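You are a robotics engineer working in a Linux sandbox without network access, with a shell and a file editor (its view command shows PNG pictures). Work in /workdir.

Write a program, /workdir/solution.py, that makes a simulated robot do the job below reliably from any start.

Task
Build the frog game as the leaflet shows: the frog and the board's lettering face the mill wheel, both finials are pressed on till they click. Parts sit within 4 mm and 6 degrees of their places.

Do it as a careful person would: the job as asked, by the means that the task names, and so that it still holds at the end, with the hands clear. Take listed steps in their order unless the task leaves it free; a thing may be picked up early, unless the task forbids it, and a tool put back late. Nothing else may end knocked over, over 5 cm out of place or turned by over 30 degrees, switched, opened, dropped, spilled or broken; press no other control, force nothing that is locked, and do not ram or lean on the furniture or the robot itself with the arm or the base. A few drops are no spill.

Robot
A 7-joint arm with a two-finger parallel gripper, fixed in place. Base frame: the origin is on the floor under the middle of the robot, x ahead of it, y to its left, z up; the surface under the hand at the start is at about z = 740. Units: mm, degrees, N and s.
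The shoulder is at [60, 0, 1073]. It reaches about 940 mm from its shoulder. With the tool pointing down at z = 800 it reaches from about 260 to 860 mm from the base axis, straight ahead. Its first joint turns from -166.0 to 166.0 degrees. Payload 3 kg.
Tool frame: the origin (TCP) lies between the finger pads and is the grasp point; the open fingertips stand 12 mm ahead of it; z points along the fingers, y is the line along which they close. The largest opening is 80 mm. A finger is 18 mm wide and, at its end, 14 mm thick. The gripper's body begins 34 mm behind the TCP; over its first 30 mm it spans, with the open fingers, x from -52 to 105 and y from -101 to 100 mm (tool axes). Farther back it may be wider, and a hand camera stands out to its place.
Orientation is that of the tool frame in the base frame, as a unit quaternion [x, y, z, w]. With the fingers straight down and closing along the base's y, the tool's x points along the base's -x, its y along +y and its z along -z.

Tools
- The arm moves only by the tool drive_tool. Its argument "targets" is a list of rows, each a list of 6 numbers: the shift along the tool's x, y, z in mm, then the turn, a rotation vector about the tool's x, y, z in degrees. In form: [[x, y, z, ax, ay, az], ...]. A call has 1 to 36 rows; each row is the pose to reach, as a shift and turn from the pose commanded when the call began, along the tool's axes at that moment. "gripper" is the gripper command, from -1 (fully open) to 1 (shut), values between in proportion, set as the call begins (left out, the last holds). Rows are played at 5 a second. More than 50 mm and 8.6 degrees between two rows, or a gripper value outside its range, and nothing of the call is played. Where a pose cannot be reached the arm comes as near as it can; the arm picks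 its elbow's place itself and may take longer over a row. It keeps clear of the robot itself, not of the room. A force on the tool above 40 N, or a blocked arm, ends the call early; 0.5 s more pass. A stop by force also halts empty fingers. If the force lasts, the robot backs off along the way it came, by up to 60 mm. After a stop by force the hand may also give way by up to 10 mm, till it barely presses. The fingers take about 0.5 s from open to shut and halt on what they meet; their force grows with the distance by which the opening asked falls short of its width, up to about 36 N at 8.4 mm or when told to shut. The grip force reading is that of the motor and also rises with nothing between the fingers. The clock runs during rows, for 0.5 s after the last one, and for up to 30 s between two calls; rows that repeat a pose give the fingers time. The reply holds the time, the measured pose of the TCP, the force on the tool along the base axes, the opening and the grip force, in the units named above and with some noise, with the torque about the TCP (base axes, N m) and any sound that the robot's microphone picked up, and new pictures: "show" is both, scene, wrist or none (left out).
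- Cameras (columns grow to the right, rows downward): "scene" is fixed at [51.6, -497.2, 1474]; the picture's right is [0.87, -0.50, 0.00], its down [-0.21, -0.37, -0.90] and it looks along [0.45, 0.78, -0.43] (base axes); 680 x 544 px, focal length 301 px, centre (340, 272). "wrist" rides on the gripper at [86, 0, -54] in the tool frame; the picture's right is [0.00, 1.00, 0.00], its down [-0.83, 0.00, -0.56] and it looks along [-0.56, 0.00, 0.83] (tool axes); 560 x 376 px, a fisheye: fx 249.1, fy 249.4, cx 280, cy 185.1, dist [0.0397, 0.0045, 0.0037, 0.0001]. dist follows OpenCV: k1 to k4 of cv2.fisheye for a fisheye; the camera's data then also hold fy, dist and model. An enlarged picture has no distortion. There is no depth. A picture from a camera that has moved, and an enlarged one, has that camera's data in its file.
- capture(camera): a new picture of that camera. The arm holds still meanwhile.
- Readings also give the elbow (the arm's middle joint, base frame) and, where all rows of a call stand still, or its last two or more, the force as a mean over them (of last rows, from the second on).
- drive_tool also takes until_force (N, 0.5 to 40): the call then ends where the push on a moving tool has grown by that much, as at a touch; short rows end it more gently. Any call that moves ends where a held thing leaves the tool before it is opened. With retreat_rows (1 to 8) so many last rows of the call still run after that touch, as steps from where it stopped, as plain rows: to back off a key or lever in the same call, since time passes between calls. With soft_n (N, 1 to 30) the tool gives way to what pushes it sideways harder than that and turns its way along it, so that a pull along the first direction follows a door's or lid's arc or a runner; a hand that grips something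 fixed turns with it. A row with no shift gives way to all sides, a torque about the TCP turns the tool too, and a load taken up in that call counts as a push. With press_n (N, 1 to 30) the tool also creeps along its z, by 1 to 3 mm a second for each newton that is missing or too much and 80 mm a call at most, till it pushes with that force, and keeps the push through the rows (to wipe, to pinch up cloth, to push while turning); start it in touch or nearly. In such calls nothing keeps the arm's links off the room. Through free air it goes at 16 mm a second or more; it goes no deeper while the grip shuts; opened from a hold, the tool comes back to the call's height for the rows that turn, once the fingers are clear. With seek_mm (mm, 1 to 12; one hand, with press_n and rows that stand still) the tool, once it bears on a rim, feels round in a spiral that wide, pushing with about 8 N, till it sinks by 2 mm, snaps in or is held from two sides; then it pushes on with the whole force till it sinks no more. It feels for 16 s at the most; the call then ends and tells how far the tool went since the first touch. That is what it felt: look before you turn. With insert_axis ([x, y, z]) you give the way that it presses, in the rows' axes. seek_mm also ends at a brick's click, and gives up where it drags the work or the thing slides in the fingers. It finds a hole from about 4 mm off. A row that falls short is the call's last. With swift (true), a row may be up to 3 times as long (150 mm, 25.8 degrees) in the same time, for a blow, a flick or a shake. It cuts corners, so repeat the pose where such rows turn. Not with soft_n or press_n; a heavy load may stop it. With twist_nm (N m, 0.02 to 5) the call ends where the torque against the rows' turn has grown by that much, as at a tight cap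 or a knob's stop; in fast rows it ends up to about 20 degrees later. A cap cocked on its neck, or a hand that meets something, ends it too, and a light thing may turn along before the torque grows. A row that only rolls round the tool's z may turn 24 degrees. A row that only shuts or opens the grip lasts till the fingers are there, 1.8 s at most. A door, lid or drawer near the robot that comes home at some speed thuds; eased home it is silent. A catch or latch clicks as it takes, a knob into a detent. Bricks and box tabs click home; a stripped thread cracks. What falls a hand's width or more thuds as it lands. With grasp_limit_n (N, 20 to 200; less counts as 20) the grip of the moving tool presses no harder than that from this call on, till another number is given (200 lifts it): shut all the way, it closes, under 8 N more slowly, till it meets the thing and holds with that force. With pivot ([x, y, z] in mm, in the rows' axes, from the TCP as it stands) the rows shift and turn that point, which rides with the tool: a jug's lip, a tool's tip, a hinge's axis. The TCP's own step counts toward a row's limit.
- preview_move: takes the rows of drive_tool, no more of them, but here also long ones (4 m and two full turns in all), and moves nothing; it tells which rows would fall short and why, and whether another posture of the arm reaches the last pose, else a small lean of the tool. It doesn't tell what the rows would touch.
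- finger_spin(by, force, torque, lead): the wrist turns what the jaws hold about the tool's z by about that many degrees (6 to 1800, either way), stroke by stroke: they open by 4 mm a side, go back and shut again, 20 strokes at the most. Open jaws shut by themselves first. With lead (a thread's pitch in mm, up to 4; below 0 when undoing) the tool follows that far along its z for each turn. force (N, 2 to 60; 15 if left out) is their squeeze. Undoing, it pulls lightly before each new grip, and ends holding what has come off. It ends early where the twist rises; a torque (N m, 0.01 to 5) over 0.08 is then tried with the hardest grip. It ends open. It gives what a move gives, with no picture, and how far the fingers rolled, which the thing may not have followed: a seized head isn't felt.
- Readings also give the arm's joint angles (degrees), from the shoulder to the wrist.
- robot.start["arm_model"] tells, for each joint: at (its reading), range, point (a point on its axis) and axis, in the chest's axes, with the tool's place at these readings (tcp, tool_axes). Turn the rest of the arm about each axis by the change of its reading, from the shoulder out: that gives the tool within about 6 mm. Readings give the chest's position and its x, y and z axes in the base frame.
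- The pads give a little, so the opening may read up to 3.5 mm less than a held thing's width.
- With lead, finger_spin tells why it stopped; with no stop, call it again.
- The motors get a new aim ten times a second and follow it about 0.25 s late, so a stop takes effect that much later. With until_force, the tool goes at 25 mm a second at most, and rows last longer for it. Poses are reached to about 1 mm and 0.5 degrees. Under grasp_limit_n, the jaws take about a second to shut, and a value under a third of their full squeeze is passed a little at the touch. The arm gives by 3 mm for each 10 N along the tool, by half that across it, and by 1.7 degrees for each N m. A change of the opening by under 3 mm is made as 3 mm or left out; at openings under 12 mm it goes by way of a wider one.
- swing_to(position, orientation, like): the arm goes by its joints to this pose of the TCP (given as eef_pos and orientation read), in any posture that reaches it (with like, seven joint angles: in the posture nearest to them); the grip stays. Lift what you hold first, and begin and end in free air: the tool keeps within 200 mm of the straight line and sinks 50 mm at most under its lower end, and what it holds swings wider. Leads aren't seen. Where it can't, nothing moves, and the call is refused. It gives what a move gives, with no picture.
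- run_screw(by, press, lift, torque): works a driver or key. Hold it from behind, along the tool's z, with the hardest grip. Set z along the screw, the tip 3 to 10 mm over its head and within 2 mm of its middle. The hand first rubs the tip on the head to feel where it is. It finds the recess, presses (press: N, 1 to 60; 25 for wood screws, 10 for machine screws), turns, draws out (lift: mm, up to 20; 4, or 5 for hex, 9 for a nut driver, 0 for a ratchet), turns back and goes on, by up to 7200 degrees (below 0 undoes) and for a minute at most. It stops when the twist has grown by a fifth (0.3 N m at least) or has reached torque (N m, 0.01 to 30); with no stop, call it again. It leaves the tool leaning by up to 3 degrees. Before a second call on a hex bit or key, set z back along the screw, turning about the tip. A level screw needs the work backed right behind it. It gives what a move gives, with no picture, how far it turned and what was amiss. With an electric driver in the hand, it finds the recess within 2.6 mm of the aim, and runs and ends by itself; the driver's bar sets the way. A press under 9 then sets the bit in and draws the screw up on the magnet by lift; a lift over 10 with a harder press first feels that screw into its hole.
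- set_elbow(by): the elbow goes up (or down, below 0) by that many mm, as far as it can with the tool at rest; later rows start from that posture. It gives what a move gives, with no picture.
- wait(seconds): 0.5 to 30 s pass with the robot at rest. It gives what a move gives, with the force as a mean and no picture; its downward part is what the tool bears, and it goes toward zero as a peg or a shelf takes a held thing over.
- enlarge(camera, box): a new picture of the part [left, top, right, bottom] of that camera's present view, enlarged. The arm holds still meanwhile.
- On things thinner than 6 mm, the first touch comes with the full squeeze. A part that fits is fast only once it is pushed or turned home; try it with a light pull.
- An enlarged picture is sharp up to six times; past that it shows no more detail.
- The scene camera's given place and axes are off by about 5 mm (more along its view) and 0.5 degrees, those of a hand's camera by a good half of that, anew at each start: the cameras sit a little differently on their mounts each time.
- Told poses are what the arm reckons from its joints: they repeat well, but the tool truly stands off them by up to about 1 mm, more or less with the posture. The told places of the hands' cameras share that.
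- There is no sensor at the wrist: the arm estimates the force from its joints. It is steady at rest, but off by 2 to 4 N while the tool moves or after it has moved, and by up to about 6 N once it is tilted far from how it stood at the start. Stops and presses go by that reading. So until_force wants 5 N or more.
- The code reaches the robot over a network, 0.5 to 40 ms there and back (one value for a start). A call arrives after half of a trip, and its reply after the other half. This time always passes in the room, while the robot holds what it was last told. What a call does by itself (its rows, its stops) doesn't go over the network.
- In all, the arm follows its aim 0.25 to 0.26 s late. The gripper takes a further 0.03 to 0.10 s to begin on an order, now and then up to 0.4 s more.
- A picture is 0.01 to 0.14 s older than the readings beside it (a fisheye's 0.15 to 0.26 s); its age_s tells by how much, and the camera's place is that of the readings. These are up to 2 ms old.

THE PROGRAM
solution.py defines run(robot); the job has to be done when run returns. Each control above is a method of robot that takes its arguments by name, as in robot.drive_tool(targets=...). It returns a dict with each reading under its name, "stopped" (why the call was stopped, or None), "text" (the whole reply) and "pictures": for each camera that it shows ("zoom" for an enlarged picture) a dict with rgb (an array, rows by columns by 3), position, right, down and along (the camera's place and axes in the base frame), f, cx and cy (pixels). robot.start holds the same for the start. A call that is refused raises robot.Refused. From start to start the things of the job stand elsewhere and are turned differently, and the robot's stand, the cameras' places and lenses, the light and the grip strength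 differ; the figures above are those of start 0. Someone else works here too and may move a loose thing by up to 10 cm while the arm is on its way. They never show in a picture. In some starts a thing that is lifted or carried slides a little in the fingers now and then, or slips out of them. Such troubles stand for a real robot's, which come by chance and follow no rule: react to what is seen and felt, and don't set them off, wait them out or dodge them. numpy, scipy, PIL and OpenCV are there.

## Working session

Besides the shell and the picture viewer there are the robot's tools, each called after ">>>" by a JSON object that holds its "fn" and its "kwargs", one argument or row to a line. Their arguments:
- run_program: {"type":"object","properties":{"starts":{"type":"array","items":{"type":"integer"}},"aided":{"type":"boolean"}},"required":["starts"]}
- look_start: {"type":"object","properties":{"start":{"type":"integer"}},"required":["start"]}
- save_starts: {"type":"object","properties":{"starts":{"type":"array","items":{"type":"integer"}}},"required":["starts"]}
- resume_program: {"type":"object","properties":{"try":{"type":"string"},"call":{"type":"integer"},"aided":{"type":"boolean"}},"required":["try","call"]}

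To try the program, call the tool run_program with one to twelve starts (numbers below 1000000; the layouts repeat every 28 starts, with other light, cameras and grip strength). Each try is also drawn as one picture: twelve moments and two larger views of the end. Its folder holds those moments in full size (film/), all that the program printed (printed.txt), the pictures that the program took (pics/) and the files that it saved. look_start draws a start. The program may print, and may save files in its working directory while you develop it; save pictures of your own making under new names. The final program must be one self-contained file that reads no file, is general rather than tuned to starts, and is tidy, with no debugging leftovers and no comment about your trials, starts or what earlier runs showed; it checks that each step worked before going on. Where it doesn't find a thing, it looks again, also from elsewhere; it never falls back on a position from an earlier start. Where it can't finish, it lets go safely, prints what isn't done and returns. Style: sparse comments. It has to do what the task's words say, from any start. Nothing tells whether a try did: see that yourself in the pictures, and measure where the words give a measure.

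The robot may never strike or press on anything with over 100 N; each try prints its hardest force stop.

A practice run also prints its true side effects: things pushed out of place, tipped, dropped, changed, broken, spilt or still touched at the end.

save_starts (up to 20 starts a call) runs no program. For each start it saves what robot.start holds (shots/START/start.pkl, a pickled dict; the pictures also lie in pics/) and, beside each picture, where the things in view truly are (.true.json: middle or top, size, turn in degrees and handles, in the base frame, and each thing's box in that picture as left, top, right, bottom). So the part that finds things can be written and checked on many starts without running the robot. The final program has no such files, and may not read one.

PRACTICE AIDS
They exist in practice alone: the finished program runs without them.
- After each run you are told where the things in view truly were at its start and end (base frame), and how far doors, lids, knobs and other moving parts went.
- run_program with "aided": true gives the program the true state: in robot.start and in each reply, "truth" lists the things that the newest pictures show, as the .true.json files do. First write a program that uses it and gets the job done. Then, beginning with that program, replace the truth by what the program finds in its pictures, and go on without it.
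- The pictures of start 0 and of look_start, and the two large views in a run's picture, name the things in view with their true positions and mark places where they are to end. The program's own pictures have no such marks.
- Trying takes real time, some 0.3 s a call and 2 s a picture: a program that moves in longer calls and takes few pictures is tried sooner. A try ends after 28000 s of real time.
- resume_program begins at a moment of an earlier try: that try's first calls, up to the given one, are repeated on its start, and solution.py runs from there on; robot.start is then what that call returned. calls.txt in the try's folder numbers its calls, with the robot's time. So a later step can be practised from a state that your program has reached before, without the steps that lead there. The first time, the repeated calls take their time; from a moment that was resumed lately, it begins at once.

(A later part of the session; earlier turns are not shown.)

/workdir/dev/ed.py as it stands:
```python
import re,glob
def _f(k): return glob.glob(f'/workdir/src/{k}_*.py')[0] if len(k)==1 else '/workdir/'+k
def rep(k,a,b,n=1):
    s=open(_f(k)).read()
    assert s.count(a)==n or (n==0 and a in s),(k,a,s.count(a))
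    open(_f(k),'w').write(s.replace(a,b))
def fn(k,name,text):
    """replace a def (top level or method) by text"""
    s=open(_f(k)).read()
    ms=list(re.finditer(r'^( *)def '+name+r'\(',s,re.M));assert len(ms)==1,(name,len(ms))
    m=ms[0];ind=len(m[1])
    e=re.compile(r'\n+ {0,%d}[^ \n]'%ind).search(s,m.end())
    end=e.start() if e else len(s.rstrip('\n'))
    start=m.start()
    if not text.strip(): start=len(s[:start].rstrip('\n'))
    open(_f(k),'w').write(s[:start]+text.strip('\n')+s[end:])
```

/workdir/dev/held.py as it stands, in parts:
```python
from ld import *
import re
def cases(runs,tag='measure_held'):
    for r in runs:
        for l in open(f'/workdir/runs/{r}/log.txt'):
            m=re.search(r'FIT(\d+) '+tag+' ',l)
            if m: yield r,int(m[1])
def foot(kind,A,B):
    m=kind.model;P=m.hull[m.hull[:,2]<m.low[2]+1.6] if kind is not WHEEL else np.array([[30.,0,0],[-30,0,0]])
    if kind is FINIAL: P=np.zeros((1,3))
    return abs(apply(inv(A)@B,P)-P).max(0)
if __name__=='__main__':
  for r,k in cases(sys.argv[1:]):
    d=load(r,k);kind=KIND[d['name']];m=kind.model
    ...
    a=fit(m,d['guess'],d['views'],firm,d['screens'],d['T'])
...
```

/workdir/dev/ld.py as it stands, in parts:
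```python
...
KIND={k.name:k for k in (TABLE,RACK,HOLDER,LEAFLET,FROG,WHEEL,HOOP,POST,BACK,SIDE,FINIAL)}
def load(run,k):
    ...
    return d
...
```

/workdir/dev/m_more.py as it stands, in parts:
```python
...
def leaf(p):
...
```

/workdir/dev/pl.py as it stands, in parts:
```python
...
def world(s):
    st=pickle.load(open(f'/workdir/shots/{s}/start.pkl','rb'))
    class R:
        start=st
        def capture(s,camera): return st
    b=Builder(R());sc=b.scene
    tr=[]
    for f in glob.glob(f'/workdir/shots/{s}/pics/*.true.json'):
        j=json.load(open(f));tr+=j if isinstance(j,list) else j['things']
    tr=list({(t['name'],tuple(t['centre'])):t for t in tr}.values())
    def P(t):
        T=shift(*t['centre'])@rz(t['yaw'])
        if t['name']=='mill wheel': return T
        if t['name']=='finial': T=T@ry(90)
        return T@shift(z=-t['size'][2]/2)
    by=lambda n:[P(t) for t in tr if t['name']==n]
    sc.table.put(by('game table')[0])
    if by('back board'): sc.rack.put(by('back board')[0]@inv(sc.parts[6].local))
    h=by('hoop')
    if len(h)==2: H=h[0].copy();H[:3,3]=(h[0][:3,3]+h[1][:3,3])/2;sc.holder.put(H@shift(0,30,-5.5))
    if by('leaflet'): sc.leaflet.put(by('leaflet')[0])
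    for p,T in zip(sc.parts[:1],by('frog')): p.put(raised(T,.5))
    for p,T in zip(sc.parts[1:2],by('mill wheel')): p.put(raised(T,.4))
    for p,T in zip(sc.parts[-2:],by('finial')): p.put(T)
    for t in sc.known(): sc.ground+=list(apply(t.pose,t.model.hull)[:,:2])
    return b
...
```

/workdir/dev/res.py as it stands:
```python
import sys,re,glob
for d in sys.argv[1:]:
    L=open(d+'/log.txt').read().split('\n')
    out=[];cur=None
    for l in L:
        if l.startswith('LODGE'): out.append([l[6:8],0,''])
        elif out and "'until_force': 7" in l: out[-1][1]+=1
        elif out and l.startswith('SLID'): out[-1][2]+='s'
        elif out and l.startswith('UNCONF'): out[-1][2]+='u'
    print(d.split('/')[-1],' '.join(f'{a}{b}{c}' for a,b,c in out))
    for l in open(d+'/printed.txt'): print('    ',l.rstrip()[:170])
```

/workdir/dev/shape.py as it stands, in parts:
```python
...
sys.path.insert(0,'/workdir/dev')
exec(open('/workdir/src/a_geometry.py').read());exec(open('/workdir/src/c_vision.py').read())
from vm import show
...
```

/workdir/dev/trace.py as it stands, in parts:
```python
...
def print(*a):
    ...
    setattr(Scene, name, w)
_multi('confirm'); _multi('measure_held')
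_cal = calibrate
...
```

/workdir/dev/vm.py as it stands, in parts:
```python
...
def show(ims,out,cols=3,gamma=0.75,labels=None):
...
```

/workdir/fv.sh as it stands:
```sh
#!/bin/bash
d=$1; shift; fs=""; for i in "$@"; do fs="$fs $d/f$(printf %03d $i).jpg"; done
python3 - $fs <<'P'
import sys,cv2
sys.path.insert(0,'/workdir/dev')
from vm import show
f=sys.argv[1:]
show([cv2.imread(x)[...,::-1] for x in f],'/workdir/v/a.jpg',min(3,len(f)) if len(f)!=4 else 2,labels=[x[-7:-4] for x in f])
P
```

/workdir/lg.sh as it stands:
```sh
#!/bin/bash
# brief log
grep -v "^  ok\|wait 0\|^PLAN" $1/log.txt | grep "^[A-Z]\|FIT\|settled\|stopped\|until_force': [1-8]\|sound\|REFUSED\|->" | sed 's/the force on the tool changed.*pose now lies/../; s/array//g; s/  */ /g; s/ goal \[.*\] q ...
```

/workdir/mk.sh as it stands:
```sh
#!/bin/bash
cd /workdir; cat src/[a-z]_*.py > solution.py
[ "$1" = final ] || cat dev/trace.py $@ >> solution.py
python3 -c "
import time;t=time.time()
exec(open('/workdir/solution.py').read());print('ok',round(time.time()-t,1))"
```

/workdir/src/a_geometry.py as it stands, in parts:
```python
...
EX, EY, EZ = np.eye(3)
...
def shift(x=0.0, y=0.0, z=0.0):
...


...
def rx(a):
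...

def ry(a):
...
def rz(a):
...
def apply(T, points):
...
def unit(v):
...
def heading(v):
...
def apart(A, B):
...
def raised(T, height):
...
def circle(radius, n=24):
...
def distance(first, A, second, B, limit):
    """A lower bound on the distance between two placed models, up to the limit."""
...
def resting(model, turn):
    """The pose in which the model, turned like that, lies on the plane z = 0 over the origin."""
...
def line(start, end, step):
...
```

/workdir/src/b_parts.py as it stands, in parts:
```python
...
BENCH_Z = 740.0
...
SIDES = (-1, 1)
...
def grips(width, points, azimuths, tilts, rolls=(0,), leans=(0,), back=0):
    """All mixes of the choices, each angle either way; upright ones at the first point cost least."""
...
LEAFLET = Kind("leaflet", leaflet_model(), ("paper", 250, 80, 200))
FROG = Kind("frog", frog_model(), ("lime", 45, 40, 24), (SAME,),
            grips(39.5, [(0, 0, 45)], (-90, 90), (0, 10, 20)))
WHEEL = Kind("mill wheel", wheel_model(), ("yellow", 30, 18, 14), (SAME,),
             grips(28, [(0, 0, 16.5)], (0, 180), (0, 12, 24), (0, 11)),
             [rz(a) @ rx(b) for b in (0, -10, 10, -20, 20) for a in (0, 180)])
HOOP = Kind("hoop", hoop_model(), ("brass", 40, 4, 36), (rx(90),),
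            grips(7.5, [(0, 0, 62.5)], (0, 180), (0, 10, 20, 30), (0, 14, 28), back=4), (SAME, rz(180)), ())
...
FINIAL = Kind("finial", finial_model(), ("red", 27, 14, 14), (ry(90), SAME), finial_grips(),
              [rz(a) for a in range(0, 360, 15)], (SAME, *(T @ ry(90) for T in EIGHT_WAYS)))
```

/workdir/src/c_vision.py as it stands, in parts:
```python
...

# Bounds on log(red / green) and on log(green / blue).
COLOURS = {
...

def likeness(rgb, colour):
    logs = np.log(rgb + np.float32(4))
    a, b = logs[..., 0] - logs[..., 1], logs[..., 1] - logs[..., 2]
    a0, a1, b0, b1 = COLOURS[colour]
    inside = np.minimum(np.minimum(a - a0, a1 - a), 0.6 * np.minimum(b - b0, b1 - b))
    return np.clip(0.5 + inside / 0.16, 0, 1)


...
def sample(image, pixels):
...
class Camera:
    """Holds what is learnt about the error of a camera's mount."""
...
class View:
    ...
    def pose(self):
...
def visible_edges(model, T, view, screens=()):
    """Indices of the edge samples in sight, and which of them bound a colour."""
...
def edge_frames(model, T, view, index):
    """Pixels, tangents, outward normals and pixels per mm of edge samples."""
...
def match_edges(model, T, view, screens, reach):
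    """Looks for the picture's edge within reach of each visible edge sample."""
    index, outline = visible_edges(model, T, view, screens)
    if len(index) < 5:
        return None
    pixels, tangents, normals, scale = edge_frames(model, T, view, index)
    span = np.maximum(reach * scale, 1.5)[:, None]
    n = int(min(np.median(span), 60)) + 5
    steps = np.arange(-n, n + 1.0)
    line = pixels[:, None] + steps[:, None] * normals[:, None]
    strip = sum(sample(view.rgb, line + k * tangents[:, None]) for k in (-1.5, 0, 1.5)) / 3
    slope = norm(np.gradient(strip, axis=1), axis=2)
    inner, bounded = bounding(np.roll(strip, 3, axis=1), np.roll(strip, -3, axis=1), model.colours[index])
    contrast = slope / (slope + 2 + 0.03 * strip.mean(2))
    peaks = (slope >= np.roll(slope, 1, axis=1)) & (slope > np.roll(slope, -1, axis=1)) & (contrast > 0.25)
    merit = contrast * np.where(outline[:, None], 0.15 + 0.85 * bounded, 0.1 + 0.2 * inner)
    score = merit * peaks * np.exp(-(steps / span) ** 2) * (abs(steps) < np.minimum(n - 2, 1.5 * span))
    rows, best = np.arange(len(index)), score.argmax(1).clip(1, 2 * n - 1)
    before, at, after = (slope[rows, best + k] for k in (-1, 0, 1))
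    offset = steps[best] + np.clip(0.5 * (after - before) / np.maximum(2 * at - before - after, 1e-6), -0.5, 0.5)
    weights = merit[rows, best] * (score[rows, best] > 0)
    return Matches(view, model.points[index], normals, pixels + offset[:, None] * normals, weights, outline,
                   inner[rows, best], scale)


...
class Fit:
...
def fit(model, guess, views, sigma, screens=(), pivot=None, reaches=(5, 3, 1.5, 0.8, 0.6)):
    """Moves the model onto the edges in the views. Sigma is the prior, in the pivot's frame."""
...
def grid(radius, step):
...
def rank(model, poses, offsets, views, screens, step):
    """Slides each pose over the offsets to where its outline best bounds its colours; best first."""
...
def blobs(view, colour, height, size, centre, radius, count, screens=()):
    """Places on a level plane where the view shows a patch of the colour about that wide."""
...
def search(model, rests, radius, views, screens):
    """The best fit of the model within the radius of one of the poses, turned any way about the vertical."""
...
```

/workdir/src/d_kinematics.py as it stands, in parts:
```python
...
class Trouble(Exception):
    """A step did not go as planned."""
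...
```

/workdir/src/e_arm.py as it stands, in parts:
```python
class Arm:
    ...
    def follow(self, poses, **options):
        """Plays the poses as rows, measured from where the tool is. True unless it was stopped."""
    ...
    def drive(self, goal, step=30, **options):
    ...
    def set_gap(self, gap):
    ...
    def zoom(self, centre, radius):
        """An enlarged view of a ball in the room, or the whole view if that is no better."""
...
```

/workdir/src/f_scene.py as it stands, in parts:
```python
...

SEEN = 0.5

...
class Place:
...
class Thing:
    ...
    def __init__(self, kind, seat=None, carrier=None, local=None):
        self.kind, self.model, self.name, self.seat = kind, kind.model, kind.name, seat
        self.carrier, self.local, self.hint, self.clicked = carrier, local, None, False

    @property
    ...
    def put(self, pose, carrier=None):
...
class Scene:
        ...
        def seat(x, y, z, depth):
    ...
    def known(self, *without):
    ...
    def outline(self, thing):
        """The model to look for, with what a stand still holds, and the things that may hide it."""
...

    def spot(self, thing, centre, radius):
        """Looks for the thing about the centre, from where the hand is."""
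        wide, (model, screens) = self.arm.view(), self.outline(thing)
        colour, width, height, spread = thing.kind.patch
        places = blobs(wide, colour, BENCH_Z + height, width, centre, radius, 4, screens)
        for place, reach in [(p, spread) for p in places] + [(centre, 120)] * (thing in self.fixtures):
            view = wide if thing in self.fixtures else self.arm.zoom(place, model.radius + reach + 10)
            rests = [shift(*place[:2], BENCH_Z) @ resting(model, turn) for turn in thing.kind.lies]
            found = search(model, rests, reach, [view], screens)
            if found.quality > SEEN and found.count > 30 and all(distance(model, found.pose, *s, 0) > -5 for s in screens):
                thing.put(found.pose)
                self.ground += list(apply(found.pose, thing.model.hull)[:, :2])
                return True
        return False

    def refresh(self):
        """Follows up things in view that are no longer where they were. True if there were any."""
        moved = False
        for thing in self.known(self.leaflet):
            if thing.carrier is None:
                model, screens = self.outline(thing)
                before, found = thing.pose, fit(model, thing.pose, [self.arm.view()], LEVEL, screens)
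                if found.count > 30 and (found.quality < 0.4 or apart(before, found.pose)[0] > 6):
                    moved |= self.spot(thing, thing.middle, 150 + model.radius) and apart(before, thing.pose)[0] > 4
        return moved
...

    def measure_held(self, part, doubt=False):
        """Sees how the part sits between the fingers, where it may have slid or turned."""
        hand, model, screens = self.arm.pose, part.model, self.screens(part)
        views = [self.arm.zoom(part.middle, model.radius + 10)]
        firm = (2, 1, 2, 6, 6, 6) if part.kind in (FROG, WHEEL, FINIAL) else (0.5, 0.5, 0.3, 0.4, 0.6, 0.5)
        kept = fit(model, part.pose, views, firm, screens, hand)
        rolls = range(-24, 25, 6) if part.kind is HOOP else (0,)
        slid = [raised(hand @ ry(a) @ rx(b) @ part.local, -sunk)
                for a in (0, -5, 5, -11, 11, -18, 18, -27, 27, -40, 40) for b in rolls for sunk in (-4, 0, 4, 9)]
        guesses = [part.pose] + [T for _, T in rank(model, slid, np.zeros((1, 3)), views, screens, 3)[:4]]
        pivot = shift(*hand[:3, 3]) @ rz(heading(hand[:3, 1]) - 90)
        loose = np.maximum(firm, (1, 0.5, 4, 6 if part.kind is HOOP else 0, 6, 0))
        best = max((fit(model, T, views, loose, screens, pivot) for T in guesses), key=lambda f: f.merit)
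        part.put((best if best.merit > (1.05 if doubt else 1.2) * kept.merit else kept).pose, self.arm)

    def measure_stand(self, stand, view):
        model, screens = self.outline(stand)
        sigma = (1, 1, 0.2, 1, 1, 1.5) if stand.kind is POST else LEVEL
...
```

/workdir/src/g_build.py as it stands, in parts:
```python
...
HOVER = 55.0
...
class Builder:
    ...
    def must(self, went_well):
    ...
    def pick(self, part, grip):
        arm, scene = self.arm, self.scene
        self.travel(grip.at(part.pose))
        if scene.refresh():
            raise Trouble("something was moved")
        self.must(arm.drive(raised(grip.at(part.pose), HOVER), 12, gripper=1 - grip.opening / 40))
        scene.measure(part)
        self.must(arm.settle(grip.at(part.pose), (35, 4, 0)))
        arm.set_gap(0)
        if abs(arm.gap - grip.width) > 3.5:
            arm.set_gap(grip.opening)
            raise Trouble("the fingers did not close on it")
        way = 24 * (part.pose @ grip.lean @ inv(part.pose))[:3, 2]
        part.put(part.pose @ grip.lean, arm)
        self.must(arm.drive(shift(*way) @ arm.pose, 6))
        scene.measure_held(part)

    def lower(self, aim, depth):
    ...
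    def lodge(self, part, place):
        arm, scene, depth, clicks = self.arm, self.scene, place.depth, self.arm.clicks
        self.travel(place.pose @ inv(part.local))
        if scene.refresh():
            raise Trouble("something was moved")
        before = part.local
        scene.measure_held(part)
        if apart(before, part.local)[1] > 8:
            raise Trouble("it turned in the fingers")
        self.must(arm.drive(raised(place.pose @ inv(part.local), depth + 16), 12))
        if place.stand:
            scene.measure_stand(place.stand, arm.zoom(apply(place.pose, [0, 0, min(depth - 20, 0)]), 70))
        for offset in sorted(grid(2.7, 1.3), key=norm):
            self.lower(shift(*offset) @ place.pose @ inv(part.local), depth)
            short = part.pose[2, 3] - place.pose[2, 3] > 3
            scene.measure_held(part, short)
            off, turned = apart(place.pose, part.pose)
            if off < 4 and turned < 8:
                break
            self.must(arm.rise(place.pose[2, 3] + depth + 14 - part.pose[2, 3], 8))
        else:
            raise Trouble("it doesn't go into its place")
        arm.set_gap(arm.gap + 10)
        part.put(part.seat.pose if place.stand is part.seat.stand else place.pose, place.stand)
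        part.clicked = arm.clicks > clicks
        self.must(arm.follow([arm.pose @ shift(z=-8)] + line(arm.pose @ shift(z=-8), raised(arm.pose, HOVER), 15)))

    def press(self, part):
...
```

```bash
cd /workdir && python3 dev/res.py runs/013_start[34] | grep -v "no way"; ./lg.sh runs/013_start4 150 | grep -B4 "something was moved"; cat > dev/t1.py <<'E'
from ld import *
import json
from held import cases
for r in ('010_start7','013_start3','013_start4','010_start1'):
    k=next(cases([r],'measure'))[1];d=load(r,k);s=r.split('start')[1]
    tr=[]
    for f in glob.glob(f'/workdir/shots/{s}/pics/*.true.json'):
        j=json.load(open(f));tr+=j if isinstance(j,list) else j['things']
    for n,T in d['things']:
        if n=='finial':
            t=min([t for t in tr if t['name']==n],key=lambda t:norm(t['centre']-T[:3,3]));print(round(heading(T[:3,2])),t['yaw'],end=' | ')
L={}
for s in range(28):
    st=pickle.load(open(f'/workdir/shots/{s}/start.pkl','rb'))
    tr=[]
    for f in glob.glob(f'/workdir/shots/{s}/pics/*.true.json'):
        j=json.load(open(f));tr+=j if isinstance(j,list) else j['things']
    c=np.array([t['centre'] for t in tr if t['name']=='game table'][0]);c=c+280*unit(c*[1,1,0])
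    fs=[search(LEAFLET.model,[shift(*c[:2],740)],200,[View(st['pictures'][k],Camera())],[]) for k in('scene','wrist')]
    f=max(fs,key=lambda f:f.quality*(f.count>40));L[s]=f.pose
    print(s,[round(float(f.quality),2) for f in fs],f.pose[:2,3].round(),round(heading(f.pose[:3,0])),end=';')
pickle.dump(L,open('/workdir/dev/leaf.pkl','wb'))
E
cd dev; python3 t1.py
```

```text
013_start3 fr1s ho1 ho1s co1 co1 ba1ss si1s si1 fi1 fi3s
     [428] ['mill wheel']
     [428] end 534s real 613s cpu 69s
013_start4 fr1 mi1 ho1 ho1 co1ss co1 ba1 si1s si2 fi1ss fi1
     [407] finial: something was moved
     [478] []
     [478] end 582s real 680s cpu 66s
 FIT104 confirm finial q=0.57/0.48 n=147 [338. 462. 925.] 139/1 d [-0.5 0.5 1. 0.3 -0.4 0.1] tr [-1.3 0.2 -0.5] -41/0
PRESS finial
 FIT105 refresh finial q=0.00/0.07 n=157 [503. 316. 754.] 119/90 d [-1.3 0.5 -0. -0. -0. -0.4] tr [-87.3 -88.9 0.1] 120/90
 FIT106 search finial q=0.91/0.55 n=157 [417. 228. 754.] 122/90 d tr [-1.5 -0.8 0.2] 120/90
PRINT finial: something was moved
-57 -77.0 | 130 129.0 | 17 -1.0 | -47 -47.0 | 133 152.0 | 133 152.0 | -68 -68.0 | -99 -115.0 | 0 [0.78, 0.98] [655. 746.] -45;1 [0.88, 0.89] [608. 745.] -50;2 [0.98, 0.81] [576. 799.] -50;3 [0.76, 0.51] [586. 692.] -49;4 [0.98, 0.29] [483. 841.] -50;5 [0.67, 0.51] [602. 692.] -33;6 [0.97, 0.62] [570. 849.] -48;7 [0.85, 0.94] [564. 663.] -55;8 [0.98, 0.76] [699. 609.] -45;9 [0.9, 0.52] [553. 878.] -56;10 [0.7, 0.4] [651. 759.] -33;11 [0.81, 0.68] [589. 748.] -37;12 [0.96, 0.48] [659. 745.] -50;13 [0.81, 0.59] [586. 816.] -40;14 [0.97, 0.38] [647. 786.] -48;15 [0.77, 0.74] [693. 786.] -40;16 [0.8, 0.7] [587. 650.] -47;17 [0.79, 0.54] [582. 848.] -31;18 [0.94, 0.78] [615. 732.] -35;19 [0.84, 0.89] [546. 788.] -51;20 [0.96, 0.51] [633. 751.] -48;21 [0.76, 0.87] [528.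 733.] -46;22 [0.68, 0.86] [572. 804.] -42;23 [0.72, 0.6] [563. 756.] -60;24 [0.77, 0.32] [583. 792.] -60;25 [0.77, 0.55] [679. 732.] -44;26 [0.94, 0.53] [1018. -117.] -94;27 [0.87, 0.76] [655. 758.] -27;
```

```bash
cd /workdir && for r in 3 4; do ./lg.sh runs/013_start$r 150 | grep -B1 "^SLID" | grep -v "^--" | paste - - | sed 's/measure_held//'; done; ./lg.sh runs/013_start3 150 | tail -42 | head -22
```

```text
 FIT24  frog q=0.62/0.43 n=238 [435. 438. 931.] 130/1 d [-1. 0.6 6.4 -0.1 0.6 -0.4] tr [-1.7 -1.1 -1.1] 130/1	SLID from 0.31
 FIT44  hoop q=0.54/0.38 n=84 [456. 560. 828.] 130/1 d [ 1.2 0.2 -3.5 0.2 0.5 0.1] tr [-0.5 -0.8 -5.1] 130/0	SLID from 0.32
 FIT69  back board q=0.66/0.60 n=95 [393. 406. 869.] 130/1 d [ 0.3 -0.3 1.3 0. -1.2 -0.2] tr [ 0.5 -1.6 0.3] 130/0	SLID from 0.47
 FIT75  side board q=0.78/0.52 n=158 [264. 655. 805.] -44/4 d [-0.7 0.2 13.8 0.3 -4.4 0.3] tr [ -3.2 -4. -10.9] -44/0	SLID from 0.40
 FIT76  side board q=0.89/0.73 n=194 [552. 363. 988.] 129/4 d [-0.5 0.4 13.4 0.3 4.1 0.5] tr [ 0.2 0.6 -0.9] 129/1	SLID from 0.48
 FIT108  finial q=0.37/0.34 n=143 [310. 508. 935.] -109/5 d [ 0. 0.3 1.1 -0.5 4.7 -0.1] tr [ 0.8 2.3 -1.8] 69/3	SLID from 0.29
 FIT66  corner post q=0.62/0.51 n=189 [338. 462. 974.] -130/0 d [ 0.5 0.8 -1.5 -0. 0. 0. ] tr [ 1. 0.7 -0.7] -131/0	SLID from 0.41
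 FIT72  corner post q=0.97/0.59 n=189 [569. 477. 833.] -20/0 d [ 0.6 0.1 -1.6 0.1 0.3 0.1] tr [ 0.7 0.9 -1.1] -21/0	SLID from 0.49
 FIT93  side board q=0.76/0.66 n=126 [ 63. 786. 819.] -49/1 d [-0.2 1.1 -1.7 0.2 0.9 -0.5] tr [ 0.5 0.5 -0.7] -49/0	SLID from 0.51
 FIT101  finial q=0.30/0.36 n=122 [ 338. 464. 1011.] 139/5 d [ 0.7 -0.2 1. 0.3 -4.6 -0. ] tr [-0.2 -0.9 -0.1] -41/5	SLID from 0.26
 FIT103  finial q=0.50/0.42 n=116 [339. 462. 925.] 139/3 d [-0.7 -0. -0.1 -0. -2.6 0.2] tr [ 0.5 -1.3 -0.2] -41/1	SLID from 0.33
 FIT100 search mill wheel q=0.46/0.46 n=157 [789. 428. 754.] 170/0 d tr [-1.8 -2.1 -0.4] -10/0
 FIT101 search mill wheel q=0.18/0.12 n=156 [784. 435. 754.] -21/0 d tr [ 2.9 -8.8 -0.3] -10/0
 FIT102 measure finial q=0.75/0.51 n=136 [591. 254. 754.] 133/90 d [-1. -0.7 -0. 0. 0. 0. ] tr [-2.2 1. -0. ] -47/90
 settled [ 0.17 0.86 -0.12] [0.06 0.12 0.04] q [ 15. 45. 3. 102. 36. 56. 38.]
 FIT103 measure_held finial q=0.65/0.48 n=155 [592. 255. 778.] 51/90 d [ 0.2 1. 0.6 -1.4 0.3 -1.8] tr [-2. 1. -0.2] -153/90
 -> (0.5, ([-3.1, -0.3, 22. ]), ([ 0.82, -0.03, -0.57]), ([-1., 0., -1.]), 0.0, 'corner post', ([310., 507., 907.])) 0.1s
LODGE finial
 FIT104 refresh game table q=0.12/0.10 n=38 [465. 463. 792.] 129/0 d [-0.1 -1. 0. -0. -0. -0.3] tr [-1.5 -0.3 -1.1] 130/0
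 FIT105 search game table q=0.22/0.14 n=185 [383. 401. 791.] 46/0 d tr [81.1 61.8 -0. ] 130/0
 FIT106 measure_held finial q=0.41/0.31 n=144 [ 310. 505. 1026.] -111/3 d [-1.1 -0.4 0.8 0.8 -3.4 0.2] tr [ 0.4 1.6 -2.8] 68/0
 FIT107 measure_stand corner post q=0.78/0.46 n=371 [310. 508. 855.] 130/0 d [ 0.8 -0.1 -0.1 0. 0.1 0.3] tr [-0.8 -0.8 -1.6] 130/0
 settled [-0.34 0.14 13.03] [-0.24 0.39 0.06] q [ 62. 49. 4. 65. -6. 118. -181.]
 #380 489s drive 16 {'until_force': 7} [311.6, 512.4, 939.7] F [-0.4, 0.1, 2.0] g 25.8 stopped in row 7: .. on the row's line, as far along as the too
 FIT108 measure_held finial q=0.37/0.34 n=143 [310. 508. 935.] -109/5 d [ 0. 0.3 1.1 -0.5 4.7 -0.1] tr [ 0.8 2.3 -1.8] 69/3
SLID from 0.29
 settled [ 0.81 0.27 12.37] [-0.07 -0.11 0.13] q [ 63. 55. 5. 56. -6. 126. -181.]
 #387 495s drive 15 {'until_force': 7} [310.7, 512.7, 938.9] F [0.3, -0.6, 2.1] g 25.8 stopped in row 7: .. on the row's line, as far along as the too
 FIT109 measure_held finial q=0.39/0.32 n=142 [309. 508. 935.] -110/0 d [ 0. -0. -0.3 -0.1 -0.5 0.2] tr [ 0.9 2.2 -1.6] 68/2
 settled [ 0.5 0.03 12.52] [-0.18 0.15 -0.15] q [ 62. 54. 6. 58. -6. 124. -181.]
 #394 503s drive 15 {'until_force': 7} [311.2, 511.5, 930.5] F [-0.6, -0.4, 2.6] g 25.8 stopped in row 15: .. on the row's line, as far along as the t
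 FIT110 measure_held finial q=0.43/0.35 n=123 [310. 506. 927.] -109/0 d [-0.4 0.1 -0.1 -0.3 -0.1 -0.4] tr [ 0.3 2.6 -1.6] 68/2
INSPECT
```

```bash
cd /workdir && ./fv.sh runs/013_start3 44 75 76 100 107 109
```

```text
(no output)
```

View /workdir/v/a.jpg

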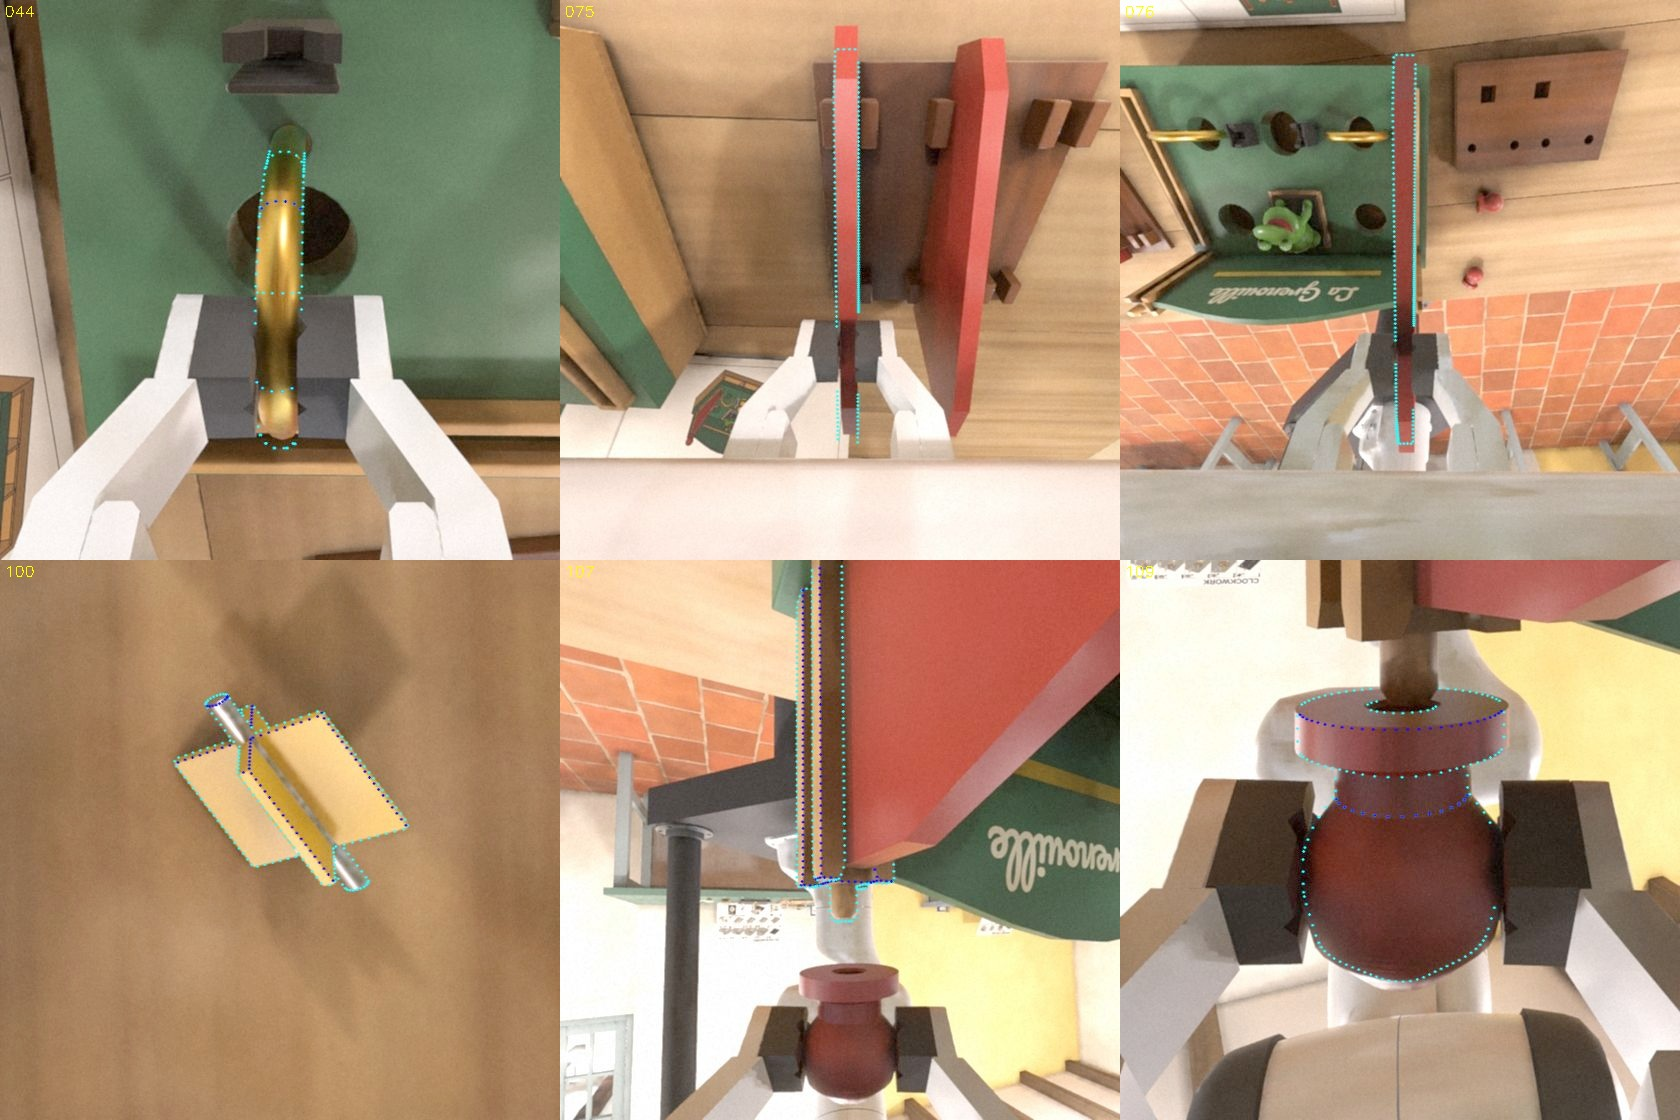

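```bash
cd /workdir && cat > dev/col.py <<'E'
from ld import *
from held import cases
ims={c:np.full((400,400,3),255,np.uint8) for c in('red','yellow','brass','green','wood','lime')}
def px(a,b): return int((a+1)*130),int(400-(b+.5)*130)
for r in sys.argv[1:]:
  for tag in('measure','measure_held','confirm','inspect'):
    for _,k in cases([r],tag):
        d=load(r,k);m=KIND[d['name']].model;v=d['views'][-1]
        i,o=visible_edges(m,d['pose'],v,d['screens']);i=i[o][::3]
        if len(i)<5: continue
        p,_,n,sc=edge_frames(m,d['pose'],v,i);off=np.maximum(3,sc*.9)[:,None]
        for s,col in((1,(0,0,255)),(-1,(255,0,0))):
            L=np.log(sample(v.rgb,(p+s*off*n)[None])[0]+4)
            for l,c in zip(L,m.colours[i]):
                if c in ims: cv2.circle(ims[c],px(l[0]-l[1],l[1]-l[2]),0 if c in('red','green') else 1,col,-1)
A,B=np.meshgrid(np.arange(400)/130-1,(400-np.arange(400))/130-.5)
rgb=np.dstack([np.exp(A),A*0+1,np.exp(-B)]).astype(np.float32)*100-4
for c,im in ims.items():
    im[abs(likeness(rgb,c)-.5)<.03]=0
    cv2.line(im,px(0,-1),px(0,3),(180,)*3);cv2.line(im,px(-1,0),px(3,0),(180,)*3);cv2.line(im,px(1,-1),px(1,3),(180,)*3);cv2.line(im,px(-1,1),px(3,1),(180,)*3);cv2.putText(im,c,(300,20),0,.6,(0,0,0))
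show(list(ims.values()),'/workdir/v/a.jpg',3,1)
E
cd dev; python3 col.py 010_start7 010_start1 013_start3 013_start4 009_start26
```

```text
Traceback (most recent call last):
  File "/workdir/dev/col.py", line 8, in <module>
    d=load(r,k);m=KIND[d['name']].model;v=d['views'][-1]
                  ~~~~^^^^^^^^^^^
KeyError: 'stand'
```

View /workdir/v/a.jpg

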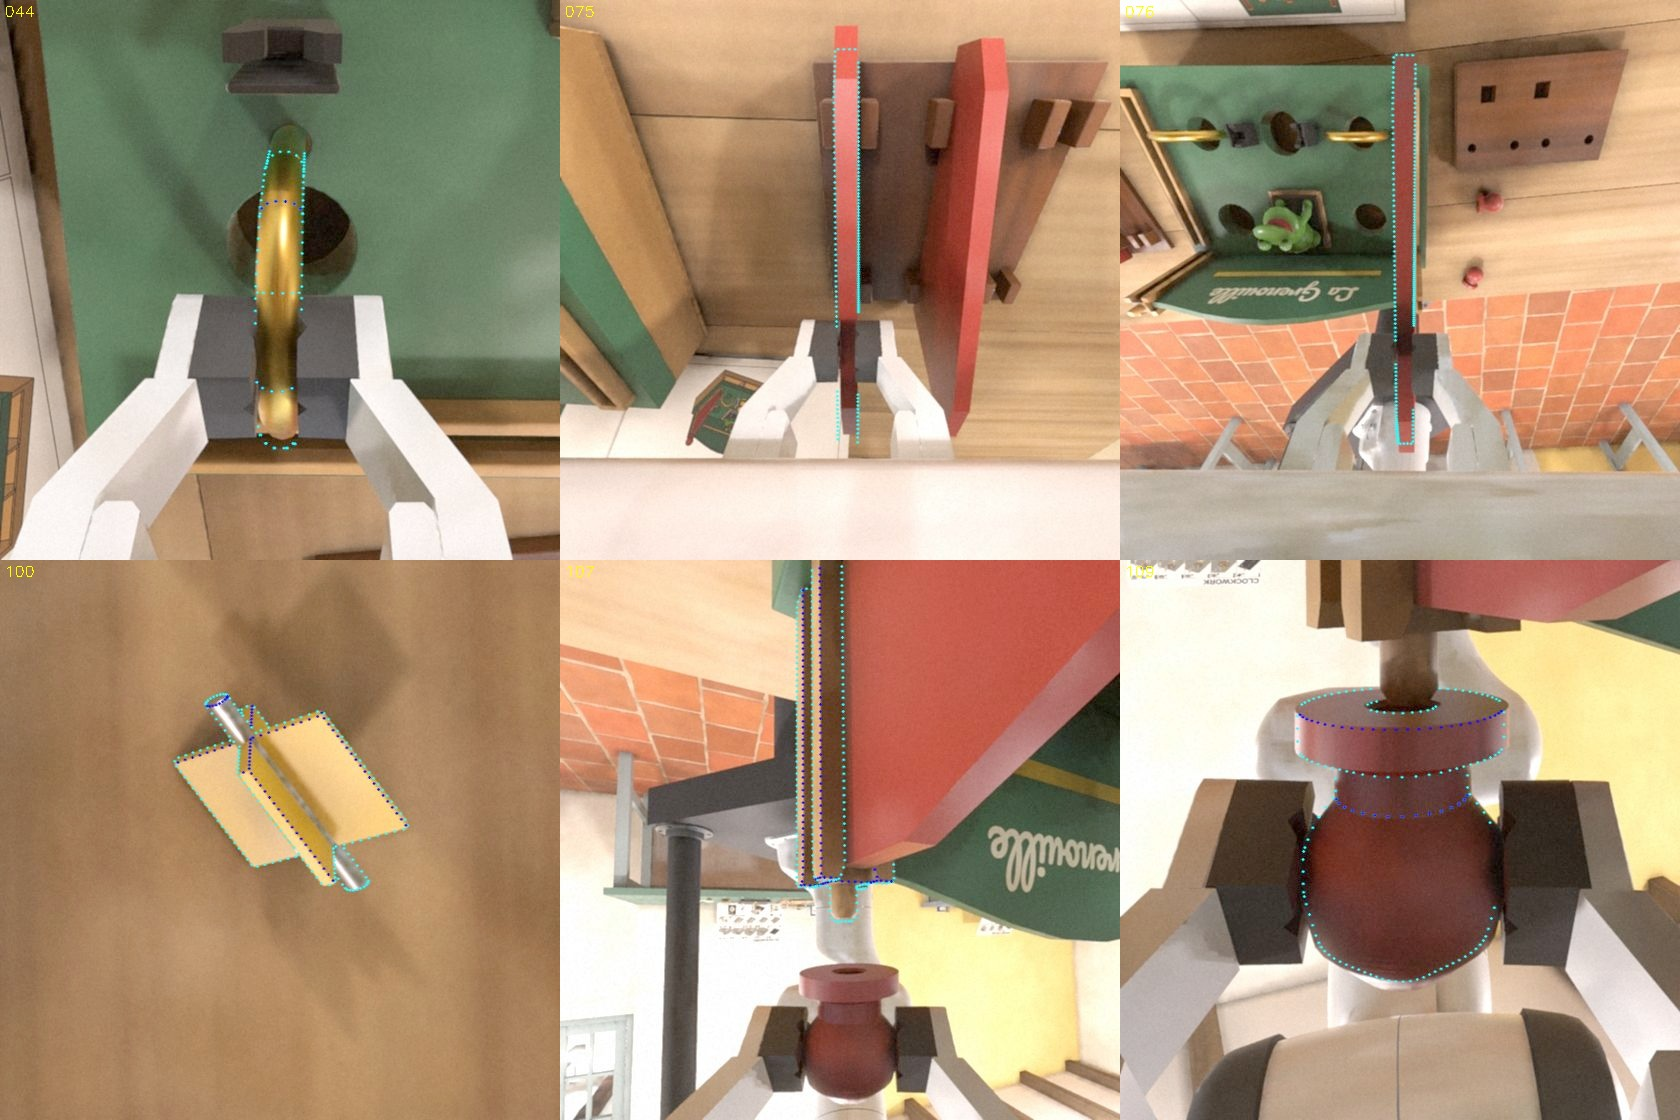

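```bash
cd /workdir/dev; rm -f ../v/a.jpg; python3 col.py 010_start7 010_start1 013_start3 013_start4
```

```text
(no output)
```

View /workdir/v/a.jpg

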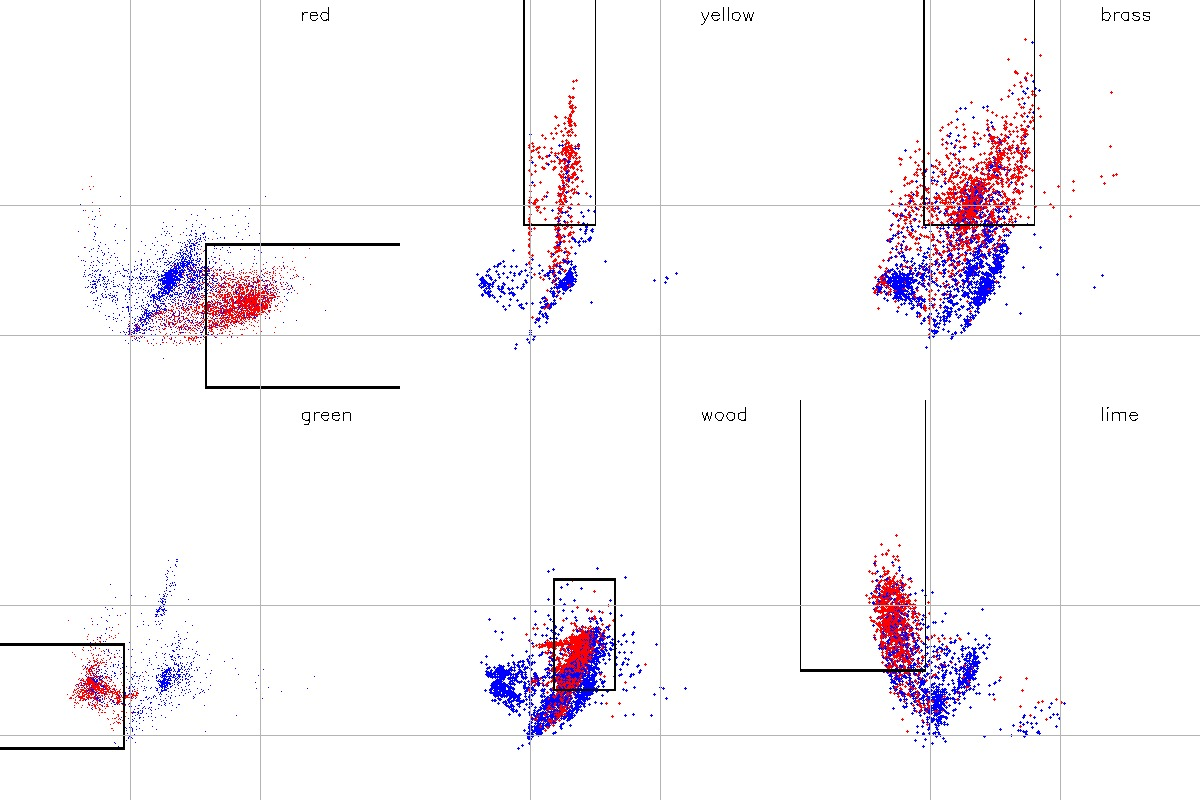

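```bash
cd /workdir && cat > /tmp/e.py <<'E'
import sys;sys.path.insert(0,'/workdir/dev')
from ed import *
s=open('/workdir/src/c_vision.py').read();a=s.index('# Bounds on log');b=s.index('LEVEL =')
open('/workdir/src/c_vision.py','w').write(s[:a]+'''# Each colour is a convex patch in the plane of log(red / green) and log(green / blue).
COLOURS = {name: ConvexHull(np.multiply(patch, (1, 0.6))).equations.tolist() for name, patch in {
    "green": [(-1.6, -0.1), (-0.05, -0.1), (-0.02, 0.7), (-1.6, 0.7)],
    "lime": [(-1.0, 0.6), (-0.04, 0.45), (-0.04, 3.0), (-1.0, 3.0)],
    "red": [(0.2, -0.4), (3.0, -0.4), (3.0, 0.7), (0.72, 0.7)],
    "yellow": [(-0.08, 0.3), (0.5, 0.95), (0.5, 4.0), (-0.08, 4.0)],
    "brass": [(-0.28, 0.6), (0.1, 0.55), (0.9, 1.15), (0.9, 4.0), (-0.28, 4.0)],
    "wood": [(0.05, 0.3), (0.5, 0.3), (0.75, 1.2), (0.1, 1.2)],
    "brown": [(0.18, 0.1), (0.9, 0.1), (0.9, 1.1), (0.18, 1.1)],
    "grey": [(-0.12, -0.3), (0.22, -0.3), (0.22, 0.6), (-0.12, 0.6)],
    "paper": [(-0.08, -0.08), (0.18, -0.08), (0.18, 0.32), (-0.08, 0.32)],
}.items()}
'''+s[b:])
rep('b','"steel"','"grey"')
fn('c','likeness','''
def likeness(rgb, colour):
    logs = np.log(rgb + np.float32(4))
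    a, b = logs[..., 0] - logs[..., 1], 0.6 * (logs[..., 1] - logs[..., 2])
    outside = np.max([u * a + v * b + w for u, v, w in COLOURS[colour]], axis=0)
    return np.clip(0.5 - outside / 0.16, 0, 1)
''')
rep('c','''    n = int(min(np.median(span), 60)) + 5
''','''    inset = int(np.clip(0.9 * np.median(scale), 3, 8))
    n = int(min(np.median(span), 60)) + inset + 2
''')
rep('c','np.roll(strip, 3, axis=1), np.roll(strip, -3, axis=1)','np.roll(strip, inset, axis=1), np.roll(strip, -inset, axis=1)')
rep('c','np.minimum(n - 2, 1.5 * span)','np.minimum(n - inset + 1, 1.5 * span)')
fn('f','measure_held','''
    def measure_held(self, part, doubt=False):
        """Sees how the part sits between the fingers, where it may have slid or turned."""
        hand, model, screens = self.arm.pose, part.model, self.screens(part)
        views = [self.arm.zoom(part.middle, model.radius + 10)]
        firm = (0.7, 0.7, 0.5, 4, 4, 4) if part.kind in (FROG, WHEEL, FINIAL) else (0.5, 0.5, 0.3, 0.4, 0.6, 0.5)
        kept = fit(model, hand @ part.gripped, views, firm, screens, hand)
        rolls = range(-24, 25, 6) if part.kind is HOOP else (0,)
        turned = [hand @ ry(s * a) @ rx(b) @ part.local for s in SIDES for a in (1, 4, 8, 13, 19, 27, 37, 50) for b in rolls]
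        slid = rank(model, turned, np.outer(range(-30, 7, 2), EZ), views, screens, 2)
        pivot = shift(*hand[:3, 3]) @ rz(heading(hand[:3, 1]) - 90)
        loose = np.maximum(firm, (1, 0.5, 4, 6 if part.kind is HOOP else 0, 4, 0))
        best = max((fit(model, T, views, loose, screens, pivot) for _, T in [(0, part.pose), *slid[:5]]), key=lambda f: f.merit)
        if best.merit > (1.05 if doubt else 1.2) * kept.merit:
            kept, part.gripped = best, inv(hand) @ best.pose
        part.put(kept.pose, self.arm)
''')
rep('f','''        self.carrier, self.local, self.hint, self.clicked = carrier, local, None, False
''','''        self.carrier, self.local, self.gripped, self.hint, self.clicked = carrier, local, None, None, False
''')
rep('g','''        self.must(arm.drive(shift(*way) @ arm.pose, 6))
        scene.measure_held(part)
''','''        part.gripped = gripped = part.local
        start = arm.pose
        self.must(arm.drive(shift(*way) @ start, 6))
        scene.measure_held(part)
        if apart(inv(gripped), inv(part.local))[0] > 7:
            arm.drive(start, 3, until_force=7)
            self.release(part, place)
            raise Trouble("it slid in the fingers")

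    def release(self, part, place):
        arm = self.arm
        arm.set_gap(arm.gap + 10)
        part.put(place.pose, place.stand)
        self.must(arm.follow([arm.pose @ shift(z=-8)] + line(arm.pose @ shift(z=-8), raised(arm.pose, HOVER), 15)))
''')
rep('g','''        way = 24 * (part''','''        place = Place(part.carrier, part.local, 0)
        way = 24 * (part''')
rep('g','''        arm.set_gap(arm.gap + 10)
        part.put(part.seat.pose if place.stand is part.seat.stand else place.pose, place.stand)
        part.clicked = arm.clicks > clicks
        self.must(arm.follow([arm.pose @ shift(z=-8)] + line(arm.pose @ shift(z=-8), raised(arm.pose, HOVER), 15)))
''','''        part.clicked = arm.clicks > clicks
        self.release(part, part.seat if place.stand is part.seat.stand else place)
''')
rep('g','''        self.must(arm.drive(raised(place.pose @ inv(part.local), depth + 16), 12))
        if place.stand:
            scene.measure_stand(place.stand, arm.zoom(apply(place.pose, [0, 0, min(depth - 20, 0)]), 70))
        for offset in sorted(grid(2.7, 1.3), key=norm):
''','''        self.must(arm.drive(raised(place.pose @ inv(part.local), depth + 16), 12))
        for offset in sorted(grid(2.7, 1.3), key=norm):
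            if place.stand:
                scene.measure_stand(place.stand, arm.zoom(apply(place.pose, [0, 0, min(depth - 20, 0)]), 70))
''')
rep('g','''            off, turned = apart(place.pose, part.pose)
            if off < 4 and turned < 8:
                break
''','''            off, turned = part.pose[:3, 3] - place.pose[:3, 3], apart(place.pose, part.pose)[1]
            if norm(off[:2]) < 5 and turned < 8 and (off[2] < 3 or not short):
                break
''')
fn('f','spot','''
    def spot(self, thing, centre, radius):
        """Looks for the thing about the centre, from where the hand is."""
        wide, (model, screens) = self.arm.view(), self.outline(thing)
        colour, width, height, spread = thing.kind.patch
        places = blobs(wide, colour, BENCH_Z + height, width, centre, radius, 4, screens)
        best = Fit(None)
        for place, reach in [(p, spread) for p in places] + [(centre, 120)] * (thing in self.fixtures):
            if best.quality < SURE:
                view = wide if thing in self.fixtures else self.arm.zoom(place, model.radius + reach + 10)
                rests = [shift(*place[:2], BENCH_Z) @ resting(model, turn) for turn in thing.kind.lies]
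                found = search(model, rests, reach, [view], screens)
                if found.quality > best.quality and found.count > 30 and self.vacant(thing, found.pose):
                    best = found
        if best.quality > SEEN:
            thing.put(best.pose)
            self.ground += list(apply(best.pose, thing.model.hull)[:, :2])
        return best.quality > SEEN

    def vacant(self, thing, pose):
        others = [t for t in self.known(thing) if t.carrier is not thing]
        return all(norm(apply(pose, thing.model.middle) - t.middle) > 12 and distance(thing.model, pose, t.model, t.pose, 0) > -5
                   for t in others)
''')
rep('f','SEEN = 0.5','SEEN, SURE = 0.5, 0.65')
rep('b','''            grips(39.5, [(0, 0, 45)], (-90, 90), (0, 10, 20)))''','''            grips(39.5, [(0, 0, 45)], (-90, 90), (0, 10, 20, 35, 45, 55), leans=(0,)))''')
rep('dev/pl.py',"    if by('leaflet'): sc.leaflet.put(by('leaflet')[0])","    sc.leaflet.put(pickle.load(open('/workdir/dev/leaf.pkl','rb'))[s])")
E
python3 /tmp/e.py && ./mk.sh && cd dev && (python3 pl.py $(seq 0 13) > /tmp/a.txt & python3 pl.py $(seq 14 27) > /tmp/b.txt; wait; cat /tmp/a.txt /tmp/b.txt)
```

```text
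[0] ok 0.9Traceback (most recent call last):
  File "/workdir/dev/pl.py", line 35, in <module>
    c=b.plan(p,b.seat(p),p.pose);out+=f' {p.name[:2]} '
               ^^^^^^
AttributeError: 'Builder' object has no attribute 'seat'
Traceback (most recent call last):
  File "/workdir/dev/pl.py", line 35, in <module>
    c=b.plan(p,b.seat(p),p.pose);out+=f' {p.name[:2]} '
               ^^^^^^
AttributeError: 'Builder' object has no attribute 'seat'
```

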